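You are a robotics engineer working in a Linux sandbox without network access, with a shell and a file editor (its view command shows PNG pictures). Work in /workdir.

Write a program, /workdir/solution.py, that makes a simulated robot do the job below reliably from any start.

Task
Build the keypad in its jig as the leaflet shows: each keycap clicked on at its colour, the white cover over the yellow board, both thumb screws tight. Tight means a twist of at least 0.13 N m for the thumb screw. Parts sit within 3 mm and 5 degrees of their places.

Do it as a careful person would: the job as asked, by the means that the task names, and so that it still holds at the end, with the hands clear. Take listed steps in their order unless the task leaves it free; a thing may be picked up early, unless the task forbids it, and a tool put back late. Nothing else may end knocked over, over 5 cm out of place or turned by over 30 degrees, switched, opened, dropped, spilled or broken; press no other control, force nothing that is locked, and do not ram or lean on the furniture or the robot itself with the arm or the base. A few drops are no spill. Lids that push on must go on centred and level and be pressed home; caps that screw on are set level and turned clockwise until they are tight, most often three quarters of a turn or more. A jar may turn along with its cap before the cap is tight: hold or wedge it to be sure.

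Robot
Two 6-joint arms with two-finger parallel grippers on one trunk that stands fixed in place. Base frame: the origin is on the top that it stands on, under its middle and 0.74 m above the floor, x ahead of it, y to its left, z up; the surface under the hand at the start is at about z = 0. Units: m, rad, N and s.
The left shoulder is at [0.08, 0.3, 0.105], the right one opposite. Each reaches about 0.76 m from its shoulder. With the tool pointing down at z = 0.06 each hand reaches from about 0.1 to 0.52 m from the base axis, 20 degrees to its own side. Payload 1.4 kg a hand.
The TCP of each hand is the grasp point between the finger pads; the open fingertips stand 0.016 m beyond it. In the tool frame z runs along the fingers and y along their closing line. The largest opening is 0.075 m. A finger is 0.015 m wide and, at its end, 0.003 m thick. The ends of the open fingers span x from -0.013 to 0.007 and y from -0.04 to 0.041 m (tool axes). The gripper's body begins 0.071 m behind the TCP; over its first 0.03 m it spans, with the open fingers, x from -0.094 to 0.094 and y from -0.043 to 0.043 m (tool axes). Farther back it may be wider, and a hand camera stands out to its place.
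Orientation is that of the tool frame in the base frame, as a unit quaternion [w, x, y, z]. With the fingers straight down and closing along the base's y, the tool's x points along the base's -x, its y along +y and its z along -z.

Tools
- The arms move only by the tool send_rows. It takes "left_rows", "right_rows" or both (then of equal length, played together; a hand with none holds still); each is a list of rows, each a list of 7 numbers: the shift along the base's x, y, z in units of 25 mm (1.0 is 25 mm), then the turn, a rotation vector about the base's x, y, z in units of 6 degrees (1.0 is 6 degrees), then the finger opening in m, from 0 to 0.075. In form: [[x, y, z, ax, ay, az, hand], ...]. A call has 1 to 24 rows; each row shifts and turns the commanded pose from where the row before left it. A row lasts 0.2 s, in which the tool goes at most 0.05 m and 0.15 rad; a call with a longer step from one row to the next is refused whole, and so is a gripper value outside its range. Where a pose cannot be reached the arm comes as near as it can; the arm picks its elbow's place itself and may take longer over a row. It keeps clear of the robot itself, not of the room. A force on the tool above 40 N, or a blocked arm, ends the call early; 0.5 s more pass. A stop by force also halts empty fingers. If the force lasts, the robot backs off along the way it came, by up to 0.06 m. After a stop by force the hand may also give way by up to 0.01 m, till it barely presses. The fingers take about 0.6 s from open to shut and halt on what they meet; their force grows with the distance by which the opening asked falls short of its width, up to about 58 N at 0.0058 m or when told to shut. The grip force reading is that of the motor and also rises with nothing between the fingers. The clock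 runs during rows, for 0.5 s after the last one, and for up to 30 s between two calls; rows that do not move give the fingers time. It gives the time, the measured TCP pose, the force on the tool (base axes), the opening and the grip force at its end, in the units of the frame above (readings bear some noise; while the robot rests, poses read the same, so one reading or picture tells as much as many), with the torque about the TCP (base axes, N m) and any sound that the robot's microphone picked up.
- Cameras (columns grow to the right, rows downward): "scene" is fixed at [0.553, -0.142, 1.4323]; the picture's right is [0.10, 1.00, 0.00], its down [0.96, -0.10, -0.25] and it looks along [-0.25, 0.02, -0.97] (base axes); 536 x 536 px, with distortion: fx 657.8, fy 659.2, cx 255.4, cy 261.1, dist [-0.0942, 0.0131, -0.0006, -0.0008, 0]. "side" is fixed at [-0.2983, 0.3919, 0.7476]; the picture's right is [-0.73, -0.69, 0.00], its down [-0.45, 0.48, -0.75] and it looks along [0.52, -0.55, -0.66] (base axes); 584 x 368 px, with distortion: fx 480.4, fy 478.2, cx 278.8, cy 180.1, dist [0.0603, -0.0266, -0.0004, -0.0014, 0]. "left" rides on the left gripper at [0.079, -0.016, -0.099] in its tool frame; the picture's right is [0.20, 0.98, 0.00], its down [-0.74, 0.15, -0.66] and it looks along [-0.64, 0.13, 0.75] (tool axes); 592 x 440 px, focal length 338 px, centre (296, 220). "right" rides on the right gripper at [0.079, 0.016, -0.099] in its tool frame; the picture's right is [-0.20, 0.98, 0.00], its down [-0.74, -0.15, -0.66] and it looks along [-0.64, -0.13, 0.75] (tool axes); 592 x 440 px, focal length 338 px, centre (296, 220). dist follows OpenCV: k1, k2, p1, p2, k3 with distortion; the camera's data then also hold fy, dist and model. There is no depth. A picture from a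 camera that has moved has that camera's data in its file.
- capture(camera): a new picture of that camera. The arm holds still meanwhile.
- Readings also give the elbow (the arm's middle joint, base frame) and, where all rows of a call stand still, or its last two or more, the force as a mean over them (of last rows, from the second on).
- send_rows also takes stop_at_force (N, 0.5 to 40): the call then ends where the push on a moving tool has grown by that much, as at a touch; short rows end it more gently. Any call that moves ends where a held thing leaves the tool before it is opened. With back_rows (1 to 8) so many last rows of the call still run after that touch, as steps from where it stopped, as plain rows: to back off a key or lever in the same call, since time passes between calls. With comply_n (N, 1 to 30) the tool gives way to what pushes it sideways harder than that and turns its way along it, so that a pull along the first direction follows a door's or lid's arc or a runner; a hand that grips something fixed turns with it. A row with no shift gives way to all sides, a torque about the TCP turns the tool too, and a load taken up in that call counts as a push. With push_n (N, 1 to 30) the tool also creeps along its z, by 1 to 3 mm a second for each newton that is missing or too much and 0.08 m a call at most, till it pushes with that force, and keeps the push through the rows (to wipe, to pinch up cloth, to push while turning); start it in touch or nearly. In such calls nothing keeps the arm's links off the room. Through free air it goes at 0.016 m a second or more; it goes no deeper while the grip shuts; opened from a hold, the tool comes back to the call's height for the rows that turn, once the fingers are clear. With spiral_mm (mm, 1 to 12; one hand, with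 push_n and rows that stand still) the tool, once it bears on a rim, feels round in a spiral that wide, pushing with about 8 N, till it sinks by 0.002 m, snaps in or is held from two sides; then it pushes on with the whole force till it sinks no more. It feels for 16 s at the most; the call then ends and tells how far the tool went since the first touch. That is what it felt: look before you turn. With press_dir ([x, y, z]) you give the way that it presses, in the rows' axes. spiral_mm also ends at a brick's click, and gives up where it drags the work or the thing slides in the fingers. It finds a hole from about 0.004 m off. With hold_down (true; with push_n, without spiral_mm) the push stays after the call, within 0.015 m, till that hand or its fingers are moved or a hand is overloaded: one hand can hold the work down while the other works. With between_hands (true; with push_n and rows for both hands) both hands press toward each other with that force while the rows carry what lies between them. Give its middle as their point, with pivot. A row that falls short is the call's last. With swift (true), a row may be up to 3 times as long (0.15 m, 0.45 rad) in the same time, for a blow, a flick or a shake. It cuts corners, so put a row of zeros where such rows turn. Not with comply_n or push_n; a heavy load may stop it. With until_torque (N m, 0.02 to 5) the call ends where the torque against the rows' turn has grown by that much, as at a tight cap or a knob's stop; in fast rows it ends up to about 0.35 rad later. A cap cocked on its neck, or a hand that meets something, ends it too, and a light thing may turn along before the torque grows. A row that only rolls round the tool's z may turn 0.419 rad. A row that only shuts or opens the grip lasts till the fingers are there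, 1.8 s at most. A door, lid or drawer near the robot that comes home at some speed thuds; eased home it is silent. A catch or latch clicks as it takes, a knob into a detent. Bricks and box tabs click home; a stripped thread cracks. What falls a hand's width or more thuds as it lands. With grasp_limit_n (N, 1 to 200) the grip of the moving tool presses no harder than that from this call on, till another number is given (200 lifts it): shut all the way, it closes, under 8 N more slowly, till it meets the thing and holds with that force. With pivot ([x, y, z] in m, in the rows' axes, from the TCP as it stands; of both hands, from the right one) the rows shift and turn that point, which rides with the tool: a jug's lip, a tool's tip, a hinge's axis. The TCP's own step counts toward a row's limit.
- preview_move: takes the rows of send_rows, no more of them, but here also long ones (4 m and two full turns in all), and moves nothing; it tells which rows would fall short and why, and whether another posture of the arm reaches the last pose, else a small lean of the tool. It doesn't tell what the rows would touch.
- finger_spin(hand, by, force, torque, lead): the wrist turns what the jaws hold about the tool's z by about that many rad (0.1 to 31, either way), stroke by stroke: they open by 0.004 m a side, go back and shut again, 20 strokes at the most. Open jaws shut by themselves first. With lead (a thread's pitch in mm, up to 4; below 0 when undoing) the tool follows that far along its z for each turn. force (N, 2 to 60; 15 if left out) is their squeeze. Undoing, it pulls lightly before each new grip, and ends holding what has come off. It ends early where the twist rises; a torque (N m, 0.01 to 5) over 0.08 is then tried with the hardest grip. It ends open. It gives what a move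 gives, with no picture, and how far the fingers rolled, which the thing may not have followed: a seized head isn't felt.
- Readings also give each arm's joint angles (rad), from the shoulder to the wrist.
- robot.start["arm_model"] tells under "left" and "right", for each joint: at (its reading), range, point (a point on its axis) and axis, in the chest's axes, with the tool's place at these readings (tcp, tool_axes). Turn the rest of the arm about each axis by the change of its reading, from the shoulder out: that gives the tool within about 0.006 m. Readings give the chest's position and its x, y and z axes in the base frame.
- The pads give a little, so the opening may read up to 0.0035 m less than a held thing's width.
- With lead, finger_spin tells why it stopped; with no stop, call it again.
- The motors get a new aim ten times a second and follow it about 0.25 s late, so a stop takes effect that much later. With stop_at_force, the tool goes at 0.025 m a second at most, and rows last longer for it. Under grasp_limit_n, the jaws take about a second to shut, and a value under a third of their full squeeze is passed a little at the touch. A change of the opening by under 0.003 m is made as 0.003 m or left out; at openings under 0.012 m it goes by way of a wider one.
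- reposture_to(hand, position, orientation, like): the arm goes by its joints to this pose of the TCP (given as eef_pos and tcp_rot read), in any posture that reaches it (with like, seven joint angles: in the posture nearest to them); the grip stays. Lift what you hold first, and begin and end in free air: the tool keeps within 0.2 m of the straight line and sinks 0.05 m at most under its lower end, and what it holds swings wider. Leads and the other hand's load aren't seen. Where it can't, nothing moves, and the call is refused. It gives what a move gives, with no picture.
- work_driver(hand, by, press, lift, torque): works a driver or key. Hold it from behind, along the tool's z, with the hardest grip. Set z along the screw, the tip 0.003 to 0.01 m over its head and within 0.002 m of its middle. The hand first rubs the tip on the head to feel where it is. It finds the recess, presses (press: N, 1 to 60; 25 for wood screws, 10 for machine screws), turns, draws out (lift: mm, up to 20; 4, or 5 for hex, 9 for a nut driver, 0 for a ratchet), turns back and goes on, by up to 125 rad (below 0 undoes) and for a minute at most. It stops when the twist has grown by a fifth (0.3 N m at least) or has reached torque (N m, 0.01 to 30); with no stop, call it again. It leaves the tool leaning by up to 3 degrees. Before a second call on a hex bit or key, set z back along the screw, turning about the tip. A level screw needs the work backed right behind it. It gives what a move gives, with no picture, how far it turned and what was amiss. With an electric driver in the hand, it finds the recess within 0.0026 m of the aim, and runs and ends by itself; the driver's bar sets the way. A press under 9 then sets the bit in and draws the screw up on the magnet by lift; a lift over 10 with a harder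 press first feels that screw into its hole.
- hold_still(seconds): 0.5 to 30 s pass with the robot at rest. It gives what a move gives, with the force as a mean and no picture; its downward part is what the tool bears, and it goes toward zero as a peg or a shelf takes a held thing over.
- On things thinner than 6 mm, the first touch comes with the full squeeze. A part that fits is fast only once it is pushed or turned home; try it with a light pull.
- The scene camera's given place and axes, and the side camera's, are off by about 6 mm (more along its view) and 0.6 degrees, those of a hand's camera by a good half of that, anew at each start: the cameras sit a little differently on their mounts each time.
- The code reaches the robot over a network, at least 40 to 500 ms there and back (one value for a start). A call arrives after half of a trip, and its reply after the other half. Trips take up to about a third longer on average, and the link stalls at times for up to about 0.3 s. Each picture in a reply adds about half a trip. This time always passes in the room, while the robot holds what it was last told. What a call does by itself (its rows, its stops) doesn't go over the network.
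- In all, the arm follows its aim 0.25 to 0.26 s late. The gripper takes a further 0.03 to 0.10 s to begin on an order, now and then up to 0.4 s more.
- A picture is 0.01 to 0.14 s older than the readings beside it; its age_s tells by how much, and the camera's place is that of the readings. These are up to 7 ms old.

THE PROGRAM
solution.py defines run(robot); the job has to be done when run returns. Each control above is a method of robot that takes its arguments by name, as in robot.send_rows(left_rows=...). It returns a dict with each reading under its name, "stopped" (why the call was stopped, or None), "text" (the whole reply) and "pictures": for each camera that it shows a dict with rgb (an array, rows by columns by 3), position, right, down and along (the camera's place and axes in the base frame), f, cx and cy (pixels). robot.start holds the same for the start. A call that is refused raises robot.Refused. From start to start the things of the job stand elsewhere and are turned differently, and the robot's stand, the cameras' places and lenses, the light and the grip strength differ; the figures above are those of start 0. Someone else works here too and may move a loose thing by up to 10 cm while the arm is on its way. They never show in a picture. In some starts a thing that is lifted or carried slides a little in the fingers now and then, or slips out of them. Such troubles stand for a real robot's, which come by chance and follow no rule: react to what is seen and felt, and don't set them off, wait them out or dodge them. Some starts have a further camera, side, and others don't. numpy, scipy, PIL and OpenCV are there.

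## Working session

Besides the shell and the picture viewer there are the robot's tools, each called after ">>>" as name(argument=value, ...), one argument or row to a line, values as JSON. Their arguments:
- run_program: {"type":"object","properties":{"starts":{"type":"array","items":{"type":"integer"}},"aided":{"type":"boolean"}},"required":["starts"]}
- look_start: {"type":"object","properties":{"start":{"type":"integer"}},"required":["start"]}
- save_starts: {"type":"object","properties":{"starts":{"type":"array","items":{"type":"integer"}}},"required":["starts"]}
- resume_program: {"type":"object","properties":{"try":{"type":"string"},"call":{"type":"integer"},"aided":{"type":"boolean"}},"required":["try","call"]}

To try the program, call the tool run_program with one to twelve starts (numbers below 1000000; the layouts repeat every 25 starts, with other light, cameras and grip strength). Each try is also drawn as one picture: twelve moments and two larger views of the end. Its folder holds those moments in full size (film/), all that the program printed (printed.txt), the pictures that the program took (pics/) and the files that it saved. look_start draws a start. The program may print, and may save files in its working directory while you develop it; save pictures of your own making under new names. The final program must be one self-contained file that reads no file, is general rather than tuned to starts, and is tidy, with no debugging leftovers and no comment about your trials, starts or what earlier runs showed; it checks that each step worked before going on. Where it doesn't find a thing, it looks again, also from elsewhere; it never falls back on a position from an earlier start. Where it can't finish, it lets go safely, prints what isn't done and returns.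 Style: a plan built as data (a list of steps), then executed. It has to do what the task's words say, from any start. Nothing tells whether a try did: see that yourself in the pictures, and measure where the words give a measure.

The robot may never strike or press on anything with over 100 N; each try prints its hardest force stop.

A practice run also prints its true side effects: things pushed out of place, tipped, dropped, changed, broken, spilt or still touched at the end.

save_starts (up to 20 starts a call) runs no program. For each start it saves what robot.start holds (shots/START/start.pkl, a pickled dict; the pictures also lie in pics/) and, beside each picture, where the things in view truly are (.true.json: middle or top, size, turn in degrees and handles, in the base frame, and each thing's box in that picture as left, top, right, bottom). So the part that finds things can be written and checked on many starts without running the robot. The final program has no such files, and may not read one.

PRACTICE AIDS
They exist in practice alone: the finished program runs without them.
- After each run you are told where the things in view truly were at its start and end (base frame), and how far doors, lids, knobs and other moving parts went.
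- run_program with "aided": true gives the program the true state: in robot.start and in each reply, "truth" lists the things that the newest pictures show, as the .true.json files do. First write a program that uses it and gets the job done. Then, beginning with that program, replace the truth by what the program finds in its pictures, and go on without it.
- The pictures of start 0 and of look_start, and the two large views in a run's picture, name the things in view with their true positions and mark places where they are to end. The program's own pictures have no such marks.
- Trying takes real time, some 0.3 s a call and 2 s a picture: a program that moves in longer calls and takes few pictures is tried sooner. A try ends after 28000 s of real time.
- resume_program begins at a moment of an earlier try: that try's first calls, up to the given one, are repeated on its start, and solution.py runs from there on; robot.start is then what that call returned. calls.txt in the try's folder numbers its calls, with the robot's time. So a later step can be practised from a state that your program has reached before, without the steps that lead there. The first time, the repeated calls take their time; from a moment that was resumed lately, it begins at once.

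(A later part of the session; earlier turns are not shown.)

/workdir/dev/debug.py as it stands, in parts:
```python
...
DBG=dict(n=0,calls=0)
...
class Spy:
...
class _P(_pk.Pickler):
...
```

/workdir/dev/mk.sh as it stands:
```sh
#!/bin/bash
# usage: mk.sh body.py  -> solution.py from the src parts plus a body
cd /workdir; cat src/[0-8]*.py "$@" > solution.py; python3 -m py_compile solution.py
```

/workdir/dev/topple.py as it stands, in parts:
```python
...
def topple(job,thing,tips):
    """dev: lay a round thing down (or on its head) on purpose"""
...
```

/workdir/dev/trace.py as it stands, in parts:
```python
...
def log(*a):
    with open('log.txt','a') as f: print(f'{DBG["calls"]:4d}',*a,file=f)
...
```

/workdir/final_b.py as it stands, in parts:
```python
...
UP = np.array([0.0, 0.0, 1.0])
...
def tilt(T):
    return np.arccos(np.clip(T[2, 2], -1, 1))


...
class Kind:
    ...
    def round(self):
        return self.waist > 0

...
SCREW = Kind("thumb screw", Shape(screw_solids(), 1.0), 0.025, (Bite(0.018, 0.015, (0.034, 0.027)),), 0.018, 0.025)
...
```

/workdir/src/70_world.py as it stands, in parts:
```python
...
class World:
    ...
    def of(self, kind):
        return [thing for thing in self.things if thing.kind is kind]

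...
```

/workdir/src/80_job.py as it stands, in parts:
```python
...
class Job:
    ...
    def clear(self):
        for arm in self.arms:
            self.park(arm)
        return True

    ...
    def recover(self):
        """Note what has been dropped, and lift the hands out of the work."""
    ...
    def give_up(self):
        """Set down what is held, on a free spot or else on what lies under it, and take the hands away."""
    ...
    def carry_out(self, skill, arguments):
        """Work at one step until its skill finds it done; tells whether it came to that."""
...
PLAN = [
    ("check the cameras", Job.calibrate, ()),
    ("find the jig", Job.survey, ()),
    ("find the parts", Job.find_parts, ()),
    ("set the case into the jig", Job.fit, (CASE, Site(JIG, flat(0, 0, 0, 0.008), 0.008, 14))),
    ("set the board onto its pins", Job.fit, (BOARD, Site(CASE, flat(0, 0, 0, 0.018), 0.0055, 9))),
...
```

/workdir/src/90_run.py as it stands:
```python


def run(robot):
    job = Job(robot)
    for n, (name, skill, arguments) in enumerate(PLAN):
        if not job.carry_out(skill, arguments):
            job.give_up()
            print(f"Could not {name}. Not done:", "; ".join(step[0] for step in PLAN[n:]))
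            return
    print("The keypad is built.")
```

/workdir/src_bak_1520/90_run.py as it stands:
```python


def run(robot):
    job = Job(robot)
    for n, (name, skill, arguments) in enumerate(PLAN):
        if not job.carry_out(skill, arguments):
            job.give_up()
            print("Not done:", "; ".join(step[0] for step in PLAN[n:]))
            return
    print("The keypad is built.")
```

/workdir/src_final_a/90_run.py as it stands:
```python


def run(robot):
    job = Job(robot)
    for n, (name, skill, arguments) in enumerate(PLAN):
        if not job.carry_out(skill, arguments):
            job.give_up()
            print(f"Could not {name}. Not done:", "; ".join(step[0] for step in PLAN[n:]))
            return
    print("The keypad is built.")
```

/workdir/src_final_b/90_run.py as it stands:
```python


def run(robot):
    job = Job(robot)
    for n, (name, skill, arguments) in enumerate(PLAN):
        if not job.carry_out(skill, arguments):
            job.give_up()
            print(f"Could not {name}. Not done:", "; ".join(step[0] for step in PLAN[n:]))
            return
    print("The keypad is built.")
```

```bash
cd /workdir; cat dev/run_c.py; cat > dev/run_t.py <<'EOF'
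def run(robot):
    import traceback
    job=Job(Spy(robot)); DBG['job']=job; DBG['quiet']=True
    def step(name,skill,args):
        log('STEP',name)
        done=job.carry_out(getattr(Job,skill.__name__),args)
        if not done: log('GIVE UP'); job.give_up(); print('FAILED',name)
        return done
    for name,skill,args in PLAN:
        if 'keycap' in name or 'screw' in name or 'hands' in name: continue
        if not step(name,skill,args): return
    DBG['quiet']=False
    w=job.world
    for thing in list(w.of(SCREW)):
        try:
            topple(job,thing,(65,150))
        except Exception as e: log(traceback.format_exc()); print('TOPPLE EXC',repr(e)); job.recover(); job.give_up()
        print('toppled, true tilt',DBG.get('tilt'),'believed',round(float(np.degrees(tilt(thing.T)))))
        thing.vague=True
    job.clear()
    with open(f'ck{DBG["calls"]:04d}.pkl','wb') as f: _P(f).dump((job,3))
    print('calls',DBG['calls'])
    for name,skill,args in PLAN:
        if 'put in' in name or 'hands' in name:
            if not step(name,skill,args): return
    print('calls',DBG['calls'],'done')
_rec=Job.recover
def _r(self):
    import sys; log('TROUBLE',sys.exc_info()[1]); DBG['quiet']=False; return _rec(self)
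Job.recover=_r
EOF
dev/mk.sh dev/debug.py dev/trace.py dev/nodrop.py dev/drop.py dev/topple.py dev/run_t.py; cat dev/nodrop.py; head -c 1500 dev/drop.py; ls runs | tail -20
```

```text
def run(robot):
    import traceback,resource
    RES=None
    SKIP=('keycap','thumb')
    job,first=load_ck(robot,*RES) if RES else (Job(Spy(robot)),0)
    DBG['job']=job
    for n,(name,skill,args) in list(enumerate(PLAN))[first:]:
        if any(s in name for s in SKIP): continue
        t0=_time.process_time(); log('STEP',name); DBG['quiet']=n<3; done=False
        try:
            done=job.carry_out(getattr(Job,skill.__name__),args)
            if not done: log('GIVE UP'); job.give_up()
        except Exception as e: log(traceback.format_exc()); print('EXC',repr(e))
        if not done: print('FAILED',name); break
        with open(f'ck{DBG["calls"]:04d}.pkl','wb') as f: _P(f).dump((job,n+1))
        log('CK',f'cpu {_time.process_time()-t0:.0f} clock {DBG.get("clock")}')
    print('calls',DBG['calls'],'cpu',int(_time.process_time()),'MB',resource.getrusage(0).ru_maxrss//1000)
_rec=Job.recover
def _r(self):
    import sys; log('TROUBLE',sys.exc_info()[1]); DBG['quiet']=False; return _rec(self)
Job.recover=_r
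STRAYS_REAL=True
def SCHEME(kind,n): return 0,'jig'
DBG["cap"]=1100
# ---- dev only: lets go of parts over the jig on purpose, to practise the recovery
RNG=np.random.default_rng(1); DROP=dict(left=0,mode='jig')
_play2=Arm.play
def _dp(self,poses,still=1,**o):
    job=DBG.get('job')
    if DROP['left']>0 and self.held and not self.held.stray and not o and len(poses)>3 and upright(self.held.place):
        jig=job.world.of(JIG)[0].T; kind=self.held.kind
        P=np.array([apply(inverse(jig),(self.frames(joints_for(self.side,T))[-1]@self.held.grip)[:3,3]) for T in poses])
        lim=(0.13,0.035) if kind.round else (0.2,0.08)
        on=(abs(P[:,:2])<lim).all(1); off=~(abs(P[:,:2])<(0.25,0.12)).all(1)
        ok=np.flatnonzero((on if DROP['mode']=='jig' else off)&(np.arange(len(P))>=1)&(np.arange(len(P))<23))
        if len(ok) and norm(P[0,:2]-P[-1,:2])>0.05:
            k=max(1,int(RNG.choice(ok))-1); DROP['left']-=1
            rows=[list(r) for r in self.rows(poses[:k+2])][:23]
            for r in rows[-2:]: r[6]=min(0.075,kind.width+0.025)
            rows+=[[0.0]*6+[min(0.075,kind.width+0.025)]]
            self.note(self.robot.send_rows(**{self.side+'_rows':rows})); self.note(self.robot.send_rows(**{self.side+'_rows':[[0.0]*7]*2}))
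            self.relax(); REC.append(dict(side=self.side,q0=self.joints,a0=self.aim,q=self.joints,aim=self.aim,o={},n=0,call=DBG['calls'],want=None))
            log('DROPPED',kind.name,DROP['mode'],P[k]*1e3); DROP['kind']=kind
            raise Trouble('slipped on purpose')
    return _play2(self,poses,still049_start606
049_start607
049_start608
049_start609
049_start610
049_start611
050_start603
050_start605
050_start608
050_start610
051_start603
051_start610
052_start603
052_start610
053_start601
053_start604
053_start607
053_start612
053_start615
053_start619
```

>>> run_program(
  starts=[601,604,607,612],
  aided=true,
)

```text
start 601: the program ran to its end; ended at 684 s after 404 calls; force stops 0; side effects: none; picture: runs/054_start601/film.png
truly, at the start (base frame, m): grey keypad case middle [0.096, 0.142, 0.016], turned -154.0 degrees; yellow keypad board middle [0.237, 0.353, 0.019], turned -96.0 degrees; white keypad cover middle [0.366, 0.164, 0.011], turned 89.0 degrees; red keycap middle [0.237, -0.413, 0.008], turned -39.0 degrees; red keycap middle [0.35, -0.168, 0.008], turned -66.0 degrees; green keycap middle [0.22, -0.193, 0.008], turned -58.0 degrees; green keycap middle [0.317, -0.237, 0.008], turned -55.0 degrees; blue keycap middle [0.307, -0.297, 0.008], turned -118.0 degrees; orange keycap middle [0.154, -0.21, 0.008], turned -78.0 degrees; black keycap middle [0.135, -0.31, 0.008], turned -139.0 degrees; black keycap middle [0.355, -0.408, 0.008], turned 46.0 degrees; thumb screw middle [0.191, -0.095, 0.013], turned -2.0 degrees; thumb screw middle [0.44, -0.285, 0.017], turned -70.0 degrees; screw block middle [0.432, -0.265, 0.007], turned -70.0 degrees; board rest middle [0.237, 0.353, 0.007], turned -96.0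 degrees; leaflet middle [0.552, 0.026, 0.133], turned -85.0 degrees
truly, at the end (base frame, m): grey keypad case middle [0.285, 0.013, 0.024], turned -90.0 degrees; yellow keypad board middle [0.285, 0.02, 0.032], turned -90.0 degrees; white keypad cover middle [0.285, 0.02, 0.031], turned -90.0 degrees; red keycap middle [0.237, -0.413, 0.008], turned -39.0 degrees; red keycap middle [0.35, -0.168, 0.008], turned -66.0 degrees; green keycap middle [0.22, -0.193, 0.008], turned -58.0 degrees; green keycap middle [0.317, -0.237, 0.008], turned -55.0 degrees; blue keycap middle [0.246, -0.458, 0.008], turned 159.0 degrees; blue keycap middle [0.307, -0.297, 0.008], turned -118.0 degrees; orange keycap middle [0.154, -0.21, 0.008], turned -78.0 degrees; orange keycap middle [0.221, -0.498, 0.008], turned 34.0 degrees; black keycap middle [0.135, -0.31, 0.008], turned -139.0 degrees; black keycap middle [0.355, -0.408, 0.008], turned 46.0 degrees; thumb screw middle [0.286, -0.086, 0.05], turned -7.0 degrees; thumb screw middle [0.285, 0.126, 0.05], turned 133.0 degrees; board rest middle [0.237, 0.353, 0.007], turned -96.0 degrees
toppled, true tilt 180 believed 180
toppled, true tilt 180 believed 180
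calls 269
calls 404 done

start 604: the program ran to its end; ended at 542 s after 349 calls; force stops 0; side effects: none; picture: runs/054_start604/film.png
truly, at the start (base frame, m): grey keypad case middle [0.214, 0.207, 0.016], turned -101.0 degrees; yellow keypad board middle [0.159, 0.456, 0.019], turned -65.0 degrees; white keypad cover middle [0.367, 0.508, 0.011], turned -89.0 degrees; red keycap middle [0.168, -0.096, 0.008], turned 141.0 degrees; red keycap middle [0.269, -0.044, 0.008], turned -113.0 degrees; green keycap middle [0.067, 0.041, 0.008], turned 136.0 degrees; green keycap middle [0.386, -0.077, 0.008], turned -67.0 degrees; blue keycap middle [0.266, -0.174, 0.008], turned 72.0 degrees; blue keycap middle [0.142, -0.144, 0.008], turned 105.0 degrees; orange keycap middle [0.253, -0.098, 0.008], turned -86.0 degrees; orange keycap middle [0.369, -0.183, 0.008], turned -105.0 degrees; black keycap middle [0.259, -0.132, 0.008], turned 70.0 degrees; black keycap middle [0.309, -0.234, 0.008], turned -110.0 degrees; thumb screw middle [0.376, -0.13, 0.013], turned 151.0 degrees; thumb screw middle [0.433, -0.079, 0.017], turned -92.0 degrees; screw block middle [0.434, -0.057, 0.007], turned -92.0 degrees
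truly, at the end (base frame, m): grey keypad case middle [0.336, 0.164, 0.024], turned -90.0 degrees; yellow keypad board middle [0.335, 0.171, 0.032], turned -90.0 degrees; white keypad cover middle [0.336, 0.171, 0.031], turned -90.0 degrees; red keycap middle [0.168, -0.096, 0.008], turned 141.0 degrees; red keycap middle [0.269, -0.044, 0.008], turned -113.0 degrees; green keycap middle [0.067, 0.041, 0.008], turned 136.0 degrees; green keycap middle [0.291, -0.1, 0.008], turned -65.0 degrees; blue keycap middle [0.266, -0.174, 0.008], turned 72.0 degrees; blue keycap middle [0.142, -0.144, 0.008], turned 105.0 degrees; orange keycap middle [0.253, -0.098, 0.008], turned -86.0 degrees; orange keycap middle [0.369, -0.183, 0.008], turned -105.0 degrees; black keycap middle [0.259, -0.132, 0.008], turned 70.0 degrees; black keycap middle [0.309, -0.234, 0.008], turned -110.0 degrees; thumb screw middle [0.336, 0.065, 0.05], turned 74.0 degrees; thumb screw middle [0.336, 0.277, 0.05], turned -135.0 degrees; board rest middle [0.159, 0.456, 0.007], turned -65.0 degrees
toppled, true tilt 180 believed 180
toppled, true tilt 180 believed 180
calls 223
calls 349 done

start 607: the program ran to its end; ended at 559 s after 352 calls; force stops 0; side effects: none; picture: runs/054_start607/film.png
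truly, at the start (base frame, m): grey keypad case middle [0.229, -0.064, 0.016], turned -94.0 degrees; yellow keypad board middle [0.263, 0.179, 0.019], turned -89.0 degrees; white keypad cover middle [0.433, 0.257, 0.011], turned 52.0 degrees; red keycap middle [0.054, -0.477, 0.008], turned 81.0 degrees; red keycap middle [0.414, -0.245, 0.008], turned 31.0 degrees; green keycap middle [0.206, -0.257, 0.008], turned -26.0 degrees; green keycap middle [0.251, -0.42, 0.008], turned 76.0 degrees; blue keycap middle [0.206, -0.491, 0.008], turned 4.0 degrees; blue keycap middle [0.175, -0.43, 0.008], turned 54.0 degrees; orange keycap middle [0.384, -0.305, 0.008], turned -124.0 degrees; orange keycap middle [0.359, -0.64, 0.008], turned -78.0 degrees; black keycap middle [0.284, -0.364, 0.008], turned 113.0 degrees; black keycap middle [0.257, -0.513, 0.008], turned -52.0 degrees; thumb screw middle [0.387, -0.411, 0.017], turned -96.0 degrees; thumb screw middle [0.382, -0.455, 0.017], turned -96.0 degrees; screw block middle [0.385, -0.433, 0.007], turned -96.0 degrees
truly, at the end (base frame, m): grey keypad case middle [0.336, -0.136, 0.024], turned -90.0 degrees; yellow keypad board middle [0.335, -0.13, 0.032], turned -90.0 degrees; white keypad cover middle [0.336, -0.13, 0.031], turned -90.0 degrees; red keycap middle [0.054, -0.477, 0.008], turned 81.0 degrees; red keycap middle [0.414, -0.245, 0.008], turned 31.0 degrees; green keycap middle [0.206, -0.257, 0.008], turned -26.0 degrees; green keycap middle [0.249, -0.418, 0.008], turned 76.0 degrees; blue keycap middle [0.206, -0.491, 0.008], turned 4.0 degrees; blue keycap middle [0.175, -0.43, 0.008], turned 54.0 degrees; orange keycap middle [0.384, -0.305, 0.008], turned -124.0 degrees; orange keycap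 middle [0.359, -0.64, 0.008], turned -78.0 degrees; black keycap middle [0.284, -0.364, 0.008], turned 113.0 degrees; black keycap middle [0.257, -0.513, 0.008], turned -52.0 degrees; thumb screw middle [0.336, -0.023, 0.05], turned 166.0 degrees; thumb screw middle [0.336, -0.235, 0.05], turned -80.0 degrees; screw block middle [0.389, -0.432, 0.007], turned -99.0 degrees
toppled, true tilt 180 believed 180
toppled, true tilt 180 believed 180
calls 225
calls 352 done

start 612: the program ran to its end; ended at 704 s after 350 calls; force stops 0; side effects: none; picture: runs/054_start612/film.png
truly, at the start (base frame, m): grey keypad case middle [0.227, 0.194, 0.016], turned -91.0 degrees; yellow keypad board middle [0.202, 0.43, 0.019], turned -126.0 degrees; white keypad cover middle [0.391, 0.376, 0.011], turned -63.0 degrees; red keycap middle [0.24, -0.069, 0.008], turned 36.0 degrees; red keycap middle [0.306, 0.012, 0.008], turned 92.0 degrees; green keycap middle [0.142, 0.074, 0.008], turned -67.0 degrees; green keycap middle [0.426, -0.13, 0.008], turned -85.0 degrees; blue keycap middle [0.299, -0.179, 0.008], turned -37.0 degrees; blue keycap middle [0.111, -0.05, 0.008], turned 33.0 degrees; orange keycap middle [0.46, -0.019, 0.008], turned 90.0 degrees; orange keycap middle [0.227, -0.175, 0.008], turned 94.0 degrees; black keycap middle [0.396, 0.051, 0.008], turned -24.0 degrees; black keycap middle [0.483, -0.149, 0.008], turned -53.0 degrees; thumb screw middle [0.434, 0.031, 0.013], turned -151.0 degrees; thumb screw middle [0.512, -0.099, 0.013], turned -163.0 degrees; leaflet middle [0.59, 0.192, 0.133], turned -90.0 degrees
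truly, at the end (base frame, m): grey keypad case middle [0.336, 0.163, 0.024], turned -90.0 degrees; yellow keypad board middle [0.336, 0.169, 0.032], turned -90.0 degrees; white keypad cover middle [0.336, 0.169, 0.031], turned -90.0 degrees; red keycap middle [0.24, -0.069, 0.008], turned 36.0 degrees; red keycap middle [0.306, 0.012, 0.008], turned 92.0 degrees; green keycap middle [0.142, 0.074, 0.008], turned -67.0 degrees; green keycap middle [0.426, -0.13, 0.008], turned -85.0 degrees; blue keycap middle [0.299, -0.179, 0.008], turned -37.0 degrees; blue keycap middle [0.111, -0.05, 0.008], turned 33.0 degrees; orange keycap middle [0.46, -0.019, 0.008], turned 90.0 degrees; orange keycap middle [0.227, -0.175, 0.008], turned 94.0 degrees; black keycap middle [0.396, 0.051, 0.008], turned -24.0 degrees; black keycap middle [0.483, -0.149, 0.008], turned -53.0 degrees; thumb screw middle [0.336, 0.275, 0.05], turned 3.0 degrees; thumb screw middle [0.336, 0.063, 0.05], turned 137.0 degrees; board rest middle [0.202, 0.43, 0.007], turned -126.0 degrees
toppled, true tilt 180 believed 180
toppled, true tilt 180 believed 180
calls 226
calls 350 done
```

```bash
cd /workdir; dev/mk.sh src/90_run.py; awk 'length>120' solution.py | wc -l; wc -l solution.py; cp solution.py final_c.py; rm -rf src_final_c; cp -r src src_final_c; grep -n -i -E "debug|DBG|trial run|start [0-9]|truth|open\(|pickle" solution.py | head; python3 -m pyflakes solution.py 2>/dev/null | head; head -40 solution.py
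```

```text
0
2236 solution.py
"""Build the keypad in its jig with two arms.

Parts are found by matching solid models to the pictures' edges. One Kalman filter follows them, along with the flaws
of the arms and cameras. A planner chooses the arm and the hold, and hands a part on by way of the table if need be.
PLAN, at the end, lists the steps; each is worked at until it is seen, heard or felt to be done.
"""
from collections import Counter
from contextlib import suppress
from dataclasses import dataclass, replace
from functools import lru_cache
from itertools import islice, product

import cv2
import numpy as np
from scipy.linalg import block_diag
from scipy.spatial import ConvexHull
from scipy.spatial.transform import Rotation

# ---------------------------------------------------------------- geometry

MM = 0.001
UP = np.array([0.0, 0.0, 1.0])
norm = np.linalg.norm


def unit(v):
    return v / norm(v, axis=-1, keepdims=True)


def capped(v, most):
    return v / max(1.0, abs(v).max() / most)


def turn(vector):
    return Rotation.from_rotvec(vector).as_matrix()


def turn_of(matrix):
    return Rotation.from_matrix(matrix).as_rotvec()
```

>>> run_program(
  starts=[713,714,715,717,718,719,720,721,722,723,724,725],
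)

```text
start 713: the program ran to its end; ended at 1073 s after 492 calls; force stops 0; side effects: none; picture: runs/055_start713/film.png
truly, at the start (base frame, m): grey keypad case middle [0.219, 0.215, 0.016], turned -78.0 degrees; yellow keypad board middle [0.182, 0.496, 0.019], turned -67.0 degrees; white keypad cover middle [0.468, 0.428, 0.011], turned -12.0 degrees; red keycap middle [0.115, -0.081, 0.008], turned -154.0 degrees; red keycap middle [0.357, -0.03, 0.008], turned -70.0 degrees; green keycap middle [0.251, -0.014, 0.008], turned 179.0 degrees; green keycap middle [0.19, -0.039, 0.008], turned -88.0 degrees; blue keycap middle [0.25, -0.209, 0.008], turned -177.0 degrees; blue keycap middle [0.335, -0.143, 0.008], turned -85.0 degrees; orange keycap middle [0.212, -0.003, 0.008], turned 60.0 degrees; orange keycap middle [0.239, -0.262, 0.008], turned -51.0 degrees; black keycap middle [0.291, -0.085, 0.008], turned -56.0 degrees; black keycap middle [0.438, -0.207, 0.008], turned -58.0 degrees; thumb screw middle [0.409, -0.061, 0.017], turned -75.0 degrees; thumb screw middle [0.421, -0.104, 0.017], turned -75.0 degrees; screw block middle [0.415, -0.082, 0.007], turned -75.0 degrees
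truly, at the end (base frame, m): grey keypad case middle [0.334, 0.163, 0.024], turned -90.0 degrees; yellow keypad board middle [0.335, 0.17, 0.032], turned -90.0 degrees; white keypad cover middle [0.335, 0.17, 0.031], turned -90.0 degrees; red keycap middle [0.347, 0.244, 0.04], turned 176.0 degrees; red keycap middle [0.322, 0.244, 0.04], turned 35.0 degrees; green keycap middle [0.322, 0.212, 0.04], turned 179.0 degrees; green keycap middle [0.347, 0.212, 0.04], turned 2.0 degrees; blue keycap middle [0.347, 0.18, 0.04], turned -87.0 degrees; blue keycap middle [0.322, 0.18, 0.04], turned 124.0 degrees; orange keycap middle [0.322, 0.148, 0.04], turned 61.0 degrees; orange keycap middle [0.347, 0.148, 0.04], turned 69.0 degrees; black keycap middle [0.322, 0.116, 0.04], turned 19.0 degrees; black keycap middle [0.347, 0.116, 0.04], turned 17.0 degrees; thumb screw middle [0.334, 0.275, 0.046], turned 119.0 degrees; thumb screw middle [0.334, 0.063, 0.046], turned -89.0 degrees; board rest middle [0.182, 0.496, 0.007], turned -67.0 degrees
The keypad is built.

start 714: the program ran to its end; ended at 1221 s after 554 calls; force stops 0; side effects: none; picture: runs/055_start714/film.png
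truly, at the start (base frame, m): grey keypad case middle [0.207, 0.153, 0.016], turned 85.0 degrees; yellow keypad board middle [0.27, 0.486, 0.019], turned -90.0 degrees; white keypad cover middle [0.469, 0.529, 0.011], turned 82.0 degrees; red keycap middle [0.124, -0.156, 0.008], turned 64.0 degrees; red keycap middle [0.262, -0.026, 0.008], turned 68.0 degrees; green keycap middle [0.11, 0.049, 0.008], turned -174.0 degrees; green keycap middle [0.415, -0.089, 0.008], turned -5.0 degrees; blue keycap middle [0.369, -0.192, 0.008], turned -87.0 degrees; blue keycap middle [0.191, -0.13, 0.008], turned -68.0 degrees; orange keycap middle [0.376, -0.077, 0.008], turned -85.0 degrees; orange keycap middle [0.258, -0.305, 0.008], turned 69.0 degrees; black keycap middle [0.3, -0.067, 0.008], turned -68.0 degrees; black keycap middle [0.206, -0.016, 0.008], turned -135.0 degrees; thumb screw middle [0.379, -0.129, 0.013], turned 46.0 degrees; thumb screw middle [0.438, -0.003, 0.017], turned -62.0 degrees; leaflet middle [0.597, 0.16, 0.133], turned -87.0 degrees
truly, at the end (base frame, m): grey keypad case middle [0.334, 0.163, 0.024], turned -90.0 degrees; yellow keypad board middle [0.334, 0.17, 0.032], turned -90.0 degrees; white keypad cover middle [0.335, 0.17, 0.031], turned -90.0 degrees; red keycap middle [0.347, 0.244, 0.04], turned 123.0 degrees; red keycap middle [0.322, 0.244, 0.04], turned 127.0 degrees; green keycap middle [0.322, 0.212, 0.04], turned -175.0 degrees; green keycap middle [0.347, 0.212, 0.04], turned 39.0 degrees; blue keycap middle [0.347, 0.18, 0.04], turned 33.0 degrees; blue keycap middle [0.322, 0.18, 0.04], turned -159.0 degrees; orange keycap middle [0.322, 0.148, 0.04], turned 124.0 degrees; orange keycap middle [0.347, 0.148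, 0.04], turned -155.0 degrees; black keycap middle [0.347, 0.116, 0.04], turned -98.0 degrees; black keycap middle [0.322, 0.116, 0.04], turned -136.0 degrees; thumb screw middle [0.334, 0.064, 0.046], turned 34.0 degrees; thumb screw middle [0.334, 0.276, 0.046], turned -10.0 degrees; board rest middle [0.27, 0.486, 0.007], turned -90.0 degrees
Trouble: the board slipped out of the fingers
Trouble: the left arm has no clear way
Trouble: the cover is not where it was
The keypad is built.

start 715: the program ran to its end; ended at 1141 s after 507 calls; force stops 0; side effects: none; picture: runs/055_start715/film.png
truly, at the start (base frame, m): grey keypad case middle [0.114, 0.08, 0.016], turned 100.0 degrees; yellow keypad board middle [0.281, 0.322, 0.019], turned -117.0 degrees; white keypad cover middle [0.408, 0.397, 0.011], turned -88.0 degrees; red keycap middle [0.25, -0.233, 0.008], turned -161.0 degrees; red keycap middle [0.221, 0.032, 0.008], turned -153.0 degrees; green keycap middle [0.257, 0.111, 0.008], turned -40.0 degrees; green keycap middle [0.417, -0.154, 0.008], turned 150.0 degrees; blue keycap middle [0.501, -0.225, 0.008], turned -7.0 degrees; blue keycap middle [0.064, -0.138, 0.008], turned -12.0 degrees; orange keycap middle [0.405, -0.052, 0.008], turned -70.0 degrees; orange keycap middle [0.173, -0.183, 0.008], turned -164.0 degrees; black keycap middle [0.182, -0.129, 0.008], turned 165.0 degrees; black keycap middle [0.232, -0.136, 0.008], turned -115.0 degrees; thumb screw middle [0.474, -0.049, 0.017], turned -106.0 degrees; thumb screw middle [0.462, -0.092, 0.017], turned -106.0 degrees; board rest middle [0.281, 0.322, 0.007], turned -117.0 degrees
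truly, at the end (base frame, m): grey keypad case middle [0.335, 0.113, 0.024], turned -90.0 degrees; yellow keypad board middle [0.335, 0.119, 0.032], turned -90.0 degrees; white keypad cover middle [0.335, 0.12, 0.031], turned -90.0 degrees; red keycap middle [0.348, 0.193, 0.04], turned -40.0 degrees; red keycap middle [0.323, 0.193, 0.04], turned -108.0 degrees; green keycap middle [0.323, 0.161, 0.04], turned -54.0 degrees; green keycap middle [0.348, 0.161, 0.04], turned -89.0 degrees; blue keycap middle [0.348, 0.129, 0.04], turned 9.0 degrees; blue keycap middle [0.323, 0.129, 0.04], turned -133.0 degrees; orange keycap middle [0.323, 0.097, 0.04], turned -9.0 degrees; orange keycap middle [0.348, 0.097, 0.04], turned 92.0 degrees; black keycap middle [0.348, 0.065, 0.04], turned 105.0 degrees; black keycap middle [0.323, 0.065, 0.04], turned 140.0 degrees; thumb screw middle [0.335, 0.225, 0.046], turned -132.0 degrees; thumb screw middle [0.335, 0.013, 0.046], turned 31.0 degrees; board rest middle [0.281, 0.322, 0.007], turned -117.0 degrees
The keypad is built.

start 717: the program ran to its end; ended at 1156 s after 513 calls; force stops 0; side effects: none; picture: runs/055_start717/film.png
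truly, at the start (base frame, m): grey keypad case middle [0.102, 0.15, 0.016], turned -17.0 degrees; yellow keypad board middle [0.209, 0.406, 0.019], turned -57.0 degrees; white keypad cover middle [0.425, 0.437, 0.011], turned 140.0 degrees; red keycap middle [0.127, -0.161, 0.008], turned -81.0 degrees; red keycap middle [0.126, -0.023, 0.008], turned 74.0 degrees; green keycap middle [0.083, -0.004, 0.008], turned -177.0 degrees; green keycap middle [0.291, -0.08, 0.008], turned 49.0 degrees; blue keycap middle [0.308, -0.266, 0.008], turned 149.0 degrees; blue keycap middle [0.176, -0.202, 0.008], turned -127.0 degrees; orange keycap middle [0.209, -0.144, 0.008], turned 41.0 degrees; orange keycap middle [0.03, -0.158, 0.008], turned 166.0 degrees; black keycap middle [0.174, -0.122, 0.008], turned -169.0 degrees; black keycap middle [0.136, -0.118, 0.008], turned -162.0 degrees; thumb screw middle [0.194, -0.034, 0.013], turned -50.0 degrees; thumb screw middle [0.344, -0.201, 0.017], turned -92.0 degrees; screw block middle [0.345, -0.179, 0.007], turned -92.0 degrees
truly, at the end (base frame, m): grey keypad case middle [0.284, 0.113, 0.024], turned -90.0 degrees; yellow keypad board middle [0.285, 0.12, 0.032], turned -90.0 degrees; white keypad cover middle [0.284, 0.12, 0.031], turned -90.0 degrees; red keycap middle [0.297, 0.194, 0.04], turned -114.0 degrees; red keycap middle [0.272, 0.194, 0.04], turned 133.0 degrees; green keycap middle [0.297, 0.162, 0.04], turned -177.0 degrees; green keycap middle [0.272, 0.162, 0.04], turned -26.0 degrees; blue keycap middle [0.297, 0.13, 0.04], turned -31.0 degrees; blue keycap middle [0.272, 0.13, 0.04], turned 158.0 degrees; orange keycap middle [0.272, 0.098, 0.04], turned 161.0 degrees; orange keycap middle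 [0.297, 0.098, 0.04], turned 91.0 degrees; black keycap middle [0.272, 0.066, 0.04], turned 132.0 degrees; black keycap middle [0.297, 0.066, 0.04], turned 94.0 degrees; thumb screw middle [0.284, 0.226, 0.046], turned -72.0 degrees; thumb screw middle [0.284, 0.014, 0.046], turned -10.0 degrees; board rest middle [0.209, 0.406, 0.007], turned -57.0 degrees
Trouble: the green keycap is not where it was
The keypad is built.

start 718: the program ran to its end; ended at 1062 s after 491 calls; force stops 0; side effects: none; picture: runs/055_start718/film.png
truly, at the start (base frame, m): grey keypad case middle [0.176, -0.106, 0.016], turned -54.0 degrees; yellow keypad board middle [0.222, 0.172, 0.019], turned -52.0 degrees; white keypad cover middle [0.47, 0.161, 0.011], turned -97.0 degrees; red keycap middle [0.142, -0.417, 0.008], turned -72.0 degrees; red keycap middle [0.357, -0.327, 0.008], turned 118.0 degrees; green keycap middle [0.125, -0.26, 0.008], turned 54.0 degrees; green keycap middle [0.277, -0.441, 0.008], turned -119.0 degrees; blue keycap middle [0.143, -0.489, 0.008], turned -112.0 degrees; blue keycap middle [0.174, -0.302, 0.008], turned 80.0 degrees; orange keycap middle [0.258, -0.307, 0.008], turned -71.0 degrees; orange keycap middle [0.096, -0.466, 0.008], turned -137.0 degrees; black keycap middle [0.308, -0.371, 0.008], turned 113.0 degrees; black keycap middle [0.326, -0.492, 0.008], turned -120.0 degrees; thumb screw middle [0.265, -0.356, 0.013], turned 110.0 degrees; thumb screw middle [0.37, -0.483, 0.013], turned 51.0 degrees; board rest middle [0.222, 0.172, 0.007], turned -52.0 degrees
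truly, at the end (base frame, m): grey keypad case middle [0.335, -0.137, 0.024], turned -90.0 degrees; yellow keypad board middle [0.335, -0.13, 0.032], turned -90.0 degrees; white keypad cover middle [0.335, -0.13, 0.031], turned -90.0 degrees; red keycap middle [0.347, -0.056, 0.04], turned 19.0 degrees; red keycap middle [0.322, -0.056, 0.04], turned 163.0 degrees; green keycap middle [0.322, -0.088, 0.04], turned -141.0 degrees; green keycap middle [0.347, -0.088, 0.04], turned -73.0 degrees; blue keycap middle [0.348, -0.12, 0.04], turned -37.0 degrees; blue keycap middle [0.323, -0.12, 0.04], turned -145.0 degrees; orange keycap middle [0.323, -0.152, 0.04], turned -146.0 degrees; orange keycap middle [0.348, -0.152, 0.04], turned -33.0 degrees; black keycap middle [0.323, -0.184, 0.04], turned -142.0 degrees; black keycap middle [0.348, -0.184, 0.04], turned -75.0 degrees; thumb screw middle [0.334, -0.025, 0.046], turned -175.0 degrees; thumb screw middle [0.335, -0.237, 0.046], turned 65.0 degrees; screw block middle [0.385, -0.4, 0.007], turned -90.0 degrees
Trouble: the case slipped out of the fingers
Trouble: the cover slipped out of the fingers
The keypad is built.

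start 719: the program ran to its end; ended at 1078 s after 507 calls; force stops 0; side effects: none; picture: runs/055_start719/film.png
truly, at the start (base frame, m): grey keypad case middle [0.188, 0.198, 0.016], turned -88.0 degrees; yellow keypad board middle [0.219, 0.502, 0.019], turned -102.0 degrees; white keypad cover middle [0.396, 0.574, 0.011], turned -115.0 degrees; red keycap middle [0.33, -0.206, 0.008], turned -75.0 degrees; red keycap middle [0.253, 0.073, 0.008], turned -162.0 degrees; green keycap middle [0.147, 0.016, 0.008], turned -63.0 degrees; green keycap middle [0.233, -0.141, 0.008], turned -60.0 degrees; blue keycap middle [0.115, -0.09, 0.008], turned 63.0 degrees; orange keycap middle [0.302, -0.024, 0.008], turned -60.0 degrees; orange keycap middle [0.311, -0.102, 0.008], turned -89.0 degrees; black keycap middle [0.251, -0.087, 0.008], turned -101.0 degrees; black keycap middle [0.479, -0.097, 0.008], turned 30.0 degrees; thumb screw middle [0.407, -0.058, 0.017], turned -100.0 degrees; thumb screw middle [0.472, -0.014, 0.013], turned 74.0 degrees; leaflet middle [0.603, 0.233, 0.133], turned -95.0 degrees; screw block middle [0.403, -0.08, 0.007], turned -100.0 degrees
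truly, at the end (base frame, m): grey keypad case middle [0.335, 0.164, 0.024], turned -90.0 degrees; yellow keypad board middle [0.335, 0.17, 0.032], turned -90.0 degrees; white keypad cover middle [0.335, 0.17, 0.031], turned -90.0 degrees; red keycap middle [0.348, 0.244, 0.04], turned 30.0 degrees; red keycap middle [0.323, 0.244, 0.04], turned -132.0 degrees; green keycap middle [0.323, 0.212, 0.04], turned -63.0 degrees; green keycap middle [0.348, 0.212, 0.04], turned -74.0 degrees; blue keycap middle [0.348, 0.18, 0.04], turned -113.0 degrees; blue keycap middle [0.323, 0.18, 0.04], turned 3.0 degrees; orange keycap middle [0.322, 0.148, 0.04], turned -60.0 degrees; orange keycap middle [0.347, 0.148, 0.04], turned 92.0 degrees; black keycap middle [0.322, 0.116, 0.04], turned -160.0 degrees; black keycap middle [0.347, 0.116, 0.04], turned 90.0 degrees; thumb screw middle [0.334, 0.064, 0.046], turned -120.0 degrees; thumb screw middle [0.335, 0.276, 0.046], turned -100.0 degrees; board rest middle [0.219, 0.502, 0.007], turned -102.0 degrees
The keypad is built.

start 720: the program ran to its end; ended at 1265 s after 512 calls; force stops 0; side effects: none; picture: runs/055_start720/film.png
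truly, at the start (base frame, m): grey keypad case middle [0.166, 0.139, 0.016], turned -92.0 degrees; yellow keypad board middle [0.171, 0.484, 0.019], turned -102.0 degrees; white keypad cover middle [0.462, 0.573, 0.011], turned -73.0 degrees; red keycap middle [0.134, -0.101, 0.008], turned -123.0 degrees; red keycap middle [0.248, 0.044, 0.008], turned -143.0 degrees; green keycap middle [0.293, -0.086, 0.008], turned 89.0 degrees; green keycap middle [0.335, 0.006, 0.008], turned -68.0 degrees; blue keycap middle [0.434, -0.185, 0.008], turned 23.0 degrees; blue keycap middle [0.336, -0.133, 0.008], turned -122.0 degrees; orange keycap middle [0.444, -0.058, 0.008], turned -70.0 degrees; orange keycap middle [0.361, -0.207, 0.008], turned -12.0 degrees; black keycap middle [0.296, -0.045, 0.008], turned -114.0 degrees; black keycap middle [0.408, -0.243, 0.008], turned 99.0 degrees; thumb screw middle [0.418, 0.01, 0.013], turned 124.0 degrees; thumb screw middle [0.51, -0.162, 0.013], turned -77.0 degrees; leaflet middle [0.567, 0.192, 0.133], turned -83.0 degrees
truly, at the end (base frame, m): grey keypad case middle [0.334, 0.163, 0.024], turned -90.0 degrees; yellow keypad board middle [0.334, 0.17, 0.032], turned -90.0 degrees; white keypad cover middle [0.335, 0.17, 0.031], turned -90.0 degrees; red keycap middle [0.347, 0.244, 0.04], turned -107.0 degrees; red keycap middle [0.322, 0.244, 0.04], turned -97.0 degrees; green keycap middle [0.347, 0.212, 0.04], turned 75.0 degrees; green keycap middle [0.322, 0.212, 0.04], turned -37.0 degrees; blue keycap middle [0.347, 0.18, 0.04], turned 142.0 degrees; blue keycap middle [0.322, 0.18, 0.04], turned 117.0 degrees; orange keycap middle [0.322, 0.148, 0.04], turned -24.0 degrees; orange keycap middle [0.347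, 0.148, 0.04], turned 108.0 degrees; black keycap middle [0.322, 0.116, 0.04], turned -114.0 degrees; black keycap middle [0.347, 0.116, 0.04], turned 173.0 degrees; thumb screw middle [0.334, 0.276, 0.046], turned 150.0 degrees; thumb screw middle [0.334, 0.064, 0.046], turned -82.0 degrees; board rest middle [0.171, 0.484, 0.007], turned -102.0 degrees
The keypad is built.

start 721: the program ran to its end; ended at 1294 s after 599 calls; force stops 0; side effects: none; picture: runs/055_start721/film.png
truly, at the start (base frame, m): grey keypad case middle [0.206, 0.117, 0.016], turned 102.0 degrees; yellow keypad board middle [0.234, 0.484, 0.019], turned -95.0 degrees; white keypad cover middle [0.45, 0.583, 0.011], turned -144.0 degrees; red keycap middle [0.277, -0.159, 0.008], turned 168.0 degrees; red keycap middle [0.361, -0.088, 0.008], turned -33.0 degrees; green keycap middle [0.323, -0.015, 0.008], turned -65.0 degrees; green keycap middle [0.229, -0.126, 0.008], turned 40.0 degrees; blue keycap middle [0.236, -0.198, 0.008], turned 162.0 degrees; blue keycap middle [0.218, -0.055, 0.008], turned -69.0 degrees; orange keycap middle [0.297, -0.12, 0.008], turned -65.0 degrees; black keycap middle [0.275, -0.065, 0.008], turned 50.0 degrees; black keycap middle [0.345, -0.196, 0.008], turned -59.0 degrees; thumb screw middle [0.442, -0.098, 0.017], turned -78.0 degrees; thumb screw middle [0.451, -0.141, 0.017], turned -78.0 degrees; leaflet middle [0.5, 0.207, 0.133], turned -92.0 degrees; screw block middle [0.447, -0.12, 0.007], turned -78.0 degrees
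truly, at the end (base frame, m): grey keypad case middle [0.335, 0.163, 0.024], turned -90.0 degrees; yellow keypad board middle [0.335, 0.17, 0.032], turned -90.0 degrees; white keypad cover middle [0.335, 0.169, 0.031], turned -90.0 degrees; red keycap middle [0.348, 0.244, 0.04], turned -102.0 degrees; red keycap middle [0.323, 0.244, 0.04], turned 57.0 degrees; green keycap middle [0.323, 0.212, 0.04], turned -79.0 degrees; green keycap middle [0.348, 0.212, 0.04], turned 55.0 degrees; blue keycap middle [0.347, 0.18, 0.04], turned -109.0 degrees; blue keycap middle [0.322, 0.18, 0.04], turned -85.0 degrees; orange keycap middle [0.322, 0.148, 0.04], turned -81.0 degrees; orange keycap middle [0.347, 0.148, 0.04], turned 112.0 degrees; black keycap middle [0.322, 0.116, 0.04], turned 81.0 degrees; black keycap middle [0.347, 0.116, 0.04], turned 16.0 degrees; thumb screw middle [0.335, 0.276, 0.046], turned -133.0 degrees; thumb screw middle [0.334, 0.064, 0.046], turned 123.0 degrees; board rest middle [0.234, 0.484, 0.007], turned -95.0 degrees
The keypad is built.

start 722: the program ran to its end; ended at 1015 s after 493 calls; force stops 0; side effects: none; picture: runs/055_start722/film.png
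truly, at the start (base frame, m): grey keypad case middle [0.245, 0.137, 0.016], turned -89.0 degrees; yellow keypad board middle [0.216, 0.402, 0.019], turned -85.0 degrees; white keypad cover middle [0.472, 0.524, 0.011], turned 176.0 degrees; red keycap middle [0.124, -0.128, 0.008], turned 85.0 degrees; red keycap middle [0.336, 0.01, 0.008], turned 102.0 degrees; green keycap middle [0.125, 0.086, 0.008], turned -85.0 degrees; green keycap middle [0.34, -0.115, 0.008], turned -91.0 degrees; blue keycap middle [0.34, -0.25, 0.008], turned 110.0 degrees; blue keycap middle [0.194, -0.041, 0.008], turned -75.0 degrees; orange keycap middle [0.307, -0.061, 0.008], turned -85.0 degrees; orange keycap middle [0.275, -0.278, 0.008], turned -138.0 degrees; black keycap middle [0.135, -0.03, 0.008], turned -93.0 degrees; black keycap middle [0.469, -0.15, 0.008], turned 146.0 degrees; thumb screw middle [0.509, -0.085, 0.013], turned -79.0 degrees; thumb screw middle [0.404, -0.013, 0.013], turned -50.0 degrees; leaflet middle [0.553, 0.2, 0.133], turned -89.0 degrees
truly, at the end (base frame, m): grey keypad case middle [0.335, 0.163, 0.024], turned -90.0 degrees; yellow keypad board middle [0.335, 0.169, 0.032], turned -90.0 degrees; white keypad cover middle [0.335, 0.17, 0.031], turned -90.0 degrees; red keycap middle [0.347, 0.243, 0.04], turned 25.0 degrees; red keycap middle [0.322, 0.243, 0.04], turned 177.0 degrees; green keycap middle [0.322, 0.211, 0.04], turned -70.0 degrees; green keycap middle [0.347, 0.211, 0.04], turned 45.0 degrees; blue keycap middle [0.347, 0.179, 0.04], turned -130.0 degrees; blue keycap middle [0.322, 0.179, 0.04], turned -60.0 degrees; orange keycap middle [0.322, 0.147, 0.04], turned -145.0 degrees; orange keycap middle [0.347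, 0.147, 0.04], turned -3.0 degrees; black keycap middle [0.322, 0.115, 0.04], turned -77.0 degrees; black keycap middle [0.347, 0.115, 0.04], turned 146.0 degrees; thumb screw middle [0.335, 0.064, 0.046], turned -148.0 degrees; thumb screw middle [0.335, 0.276, 0.046], turned -71.0 degrees; board rest middle [0.216, 0.403, 0.007], turned -85.0 degrees
The keypad is built.

start 723: the program ran to its end; ended at 1107 s after 541 calls; force stops 0; side effects: none; picture: runs/055_start723/film.png
truly, at the start (base frame, m): grey keypad case middle [0.192, 0.177, 0.016], turned 97.0 degrees; yellow keypad board middle [0.229, 0.493, 0.019], turned -100.0 degrees; white keypad cover middle [0.509, 0.482, 0.011], turned -59.0 degrees; red keycap middle [0.181, -0.257, 0.008], turned -173.0 degrees; red keycap middle [0.288, -0.041, 0.008], turned 8.0 degrees; green keycap middle [0.164, -0.053, 0.008], turned -122.0 degrees; green keycap middle [0.242, -0.051, 0.008], turned -39.0 degrees; blue keycap middle [0.401, -0.288, 0.008], turned 86.0 degrees; blue keycap middle [0.146, -0.162, 0.008], turned 54.0 degrees; orange keycap middle [0.201, 0.009, 0.008], turned -122.0 degrees; black keycap middle [0.29, -0.077, 0.008], turned 114.0 degrees; black keycap middle [0.245, -0.128, 0.008], turned -131.0 degrees; thumb screw middle [0.38, -0.023, 0.017], turned -85.0 degrees; thumb screw middle [0.396, -0.139, 0.013], turned -27.0 degrees; leaflet middle [0.538, 0.089, 0.133], turned -95.0 degrees; screw block middle [0.382, -0.044, 0.007], turned -85.0 degrees
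truly, at the end (base frame, m): grey keypad case middle [0.334, 0.163, 0.024], turned -90.0 degrees; yellow keypad board middle [0.335, 0.169, 0.032], turned -90.0 degrees; white keypad cover middle [0.335, 0.17, 0.031], turned -90.0 degrees; red keycap middle [0.347, 0.243, 0.04], turned -38.0 degrees; red keycap middle [0.322, 0.243, 0.04], turned 68.0 degrees; green keycap middle [0.347, 0.211, 0.04], turned -31.0 degrees; green keycap middle [0.322, 0.211, 0.04], turned -24.0 degrees; blue keycap middle [0.347, 0.179, 0.04], turned -138.0 degrees; blue keycap middle [0.322, 0.179, 0.04], turned -66.0 degrees; orange keycap middle [0.322, 0.147, 0.04], turned -121.0 degrees; orange keycap middle [0.347, 0.147, 0.04], turned 140.0 degrees; black keycap middle [0.322, 0.115, 0.04], turned 176.0 degrees; black keycap middle [0.347, 0.115, 0.04], turned -176.0 degrees; thumb screw middle [0.334, 0.276, 0.046], turned -69.0 degrees; thumb screw middle [0.334, 0.064, 0.046], turned -24.0 degrees; board rest middle [0.23, 0.493, 0.007], turned -100.0 degrees
Trouble: the orange keycap is not where it was
The keypad is built.

start 724: the program ran to its end; ended at 1110 s after 494 calls; force stops 0; side effects: none; picture: runs/055_start724/film.png
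truly, at the start (base frame, m): grey keypad case middle [0.214, 0.161, 0.016], turned -100.0 degrees; yellow keypad board middle [0.149, 0.461, 0.019], turned -71.0 degrees; white keypad cover middle [0.48, 0.465, 0.011], turned 84.0 degrees; red keycap middle [0.26, -0.136, 0.008], turned -101.0 degrees; red keycap middle [0.356, -0.052, 0.008], turned -81.0 degrees; green keycap middle [0.288, -0.017, 0.008], turned -55.0 degrees; green keycap middle [0.259, -0.094, 0.008], turned -103.0 degrees; blue keycap middle [0.425, -0.3, 0.008], turned 173.0 degrees; blue keycap middle [0.062, -0.05, 0.008], turned 79.0 degrees; orange keycap middle [0.3, -0.078, 0.008], turned -54.0 degrees; orange keycap middle [0.249, -0.288, 0.008], turned 126.0 degrees; black keycap middle [0.161, -0.054, 0.008], turned 21.0 degrees; black keycap middle [0.345, -0.136, 0.008], turned 7.0 degrees; thumb screw middle [0.426, -0.101, 0.017], turned -110.0 degrees; thumb screw middle [0.411, -0.142, 0.017], turned -110.0 degrees; screw block middle [0.419, -0.121, 0.007], turned -110.0 degrees
truly, at the end (base frame, m): grey keypad case middle [0.334, 0.164, 0.024], turned -90.0 degrees; yellow keypad board middle [0.334, 0.171, 0.032], turned -90.0 degrees; white keypad cover middle [0.334, 0.171, 0.031], turned -90.0 degrees; red keycap middle [0.347, 0.245, 0.04], turned -131.0 degrees; red keycap middle [0.322, 0.245, 0.04], turned -157.0 degrees; green keycap middle [0.322, 0.213, 0.04], turned -55.0 degrees; green keycap middle [0.347, 0.213, 0.04], turned -104.0 degrees; blue keycap middle [0.347, 0.181, 0.04], turned -52.0 degrees; blue keycap middle [0.322, 0.181, 0.04], turned -27.0 degrees; orange keycap middle [0.322, 0.149, 0.04], turned -143.0 degrees; orange keycap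 middle [0.347, 0.149, 0.04], turned -99.0 degrees; black keycap middle [0.322, 0.117, 0.04], turned 36.0 degrees; black keycap middle [0.347, 0.117, 0.04], turned 67.0 degrees; thumb screw middle [0.334, 0.276, 0.046], turned -41.0 degrees; thumb screw middle [0.334, 0.064, 0.046], turned -117.0 degrees; board rest middle [0.149, 0.461, 0.007], turned -71.0 degrees
The keypad is built.

start 725: the program ran to its end; ended at 1041 s after 485 calls; force stops 0; side effects: none; picture: runs/055_start725/film.png
truly, at the start (base frame, m): grey keypad case middle [0.152, -0.003, 0.016], turned 98.0 degrees; yellow keypad board middle [0.274, 0.174, 0.019], turned -94.0 degrees; white keypad cover middle [0.471, 0.225, 0.011], turned 29.0 degrees; red keycap middle [0.161, -0.446, 0.008], turned -144.0 degrees; red keycap middle [0.241, -0.195, 0.008], turned -109.0 degrees; green keycap middle [0.301, -0.306, 0.008], turned -171.0 degrees; green keycap middle [0.229, -0.357, 0.008], turned -108.0 degrees; blue keycap middle [0.228, -0.473, 0.008], turned 93.0 degrees; blue keycap middle [0.336, -0.391, 0.008], turned -92.0 degrees; orange keycap middle [0.237, -0.293, 0.008], turned 78.0 degrees; orange keycap middle [0.275, -0.534, 0.008], turned 47.0 degrees; black keycap middle [0.239, -0.396, 0.008], turned 169.0 degrees; black keycap middle [0.201, -0.437, 0.008], turned 121.0 degrees; thumb screw middle [0.412, -0.399, 0.017], turned -105.0 degrees; thumb screw middle [0.401, -0.441, 0.017], turned -105.0 degrees; board rest middle [0.274, 0.174, 0.007], turned -94.0 degrees
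truly, at the end (base frame, m): grey keypad case middle [0.334, -0.137, 0.024], turned -90.0 degrees; yellow keypad board middle [0.334, -0.13, 0.032], turned -90.0 degrees; white keypad cover middle [0.334, -0.13, 0.031], turned -90.0 degrees; red keycap middle [0.346, -0.056, 0.04], turned -69.0 degrees; red keycap middle [0.321, -0.057, 0.04], turned -140.0 degrees; green keycap middle [0.322, -0.089, 0.04], turned -80.0 degrees; green keycap middle [0.347, -0.088, 0.04], turned -8.0 degrees; blue keycap middle [0.347, -0.12, 0.04], turned 153.0 degrees; blue keycap middle [0.322, -0.121, 0.04], turned -153.0 degrees; orange keycap middle [0.322, -0.153, 0.04], turned 169.0 degrees; orange keycap middle [0.347, -0.152, 0.04], turned 93.0 degrees; black keycap middle [0.322, -0.185, 0.04], turned -71.0 degrees; black keycap middle [0.347, -0.184, 0.04], turned 121.0 degrees; thumb screw middle [0.334, -0.024, 0.046], turned -19.0 degrees; thumb screw middle [0.334, -0.236, 0.046], turned -109.0 degrees; screw block middle [0.408, -0.421, 0.007], turned -104.0 degrees
Trouble: the green keycap is not where it was
The keypad is built.
```

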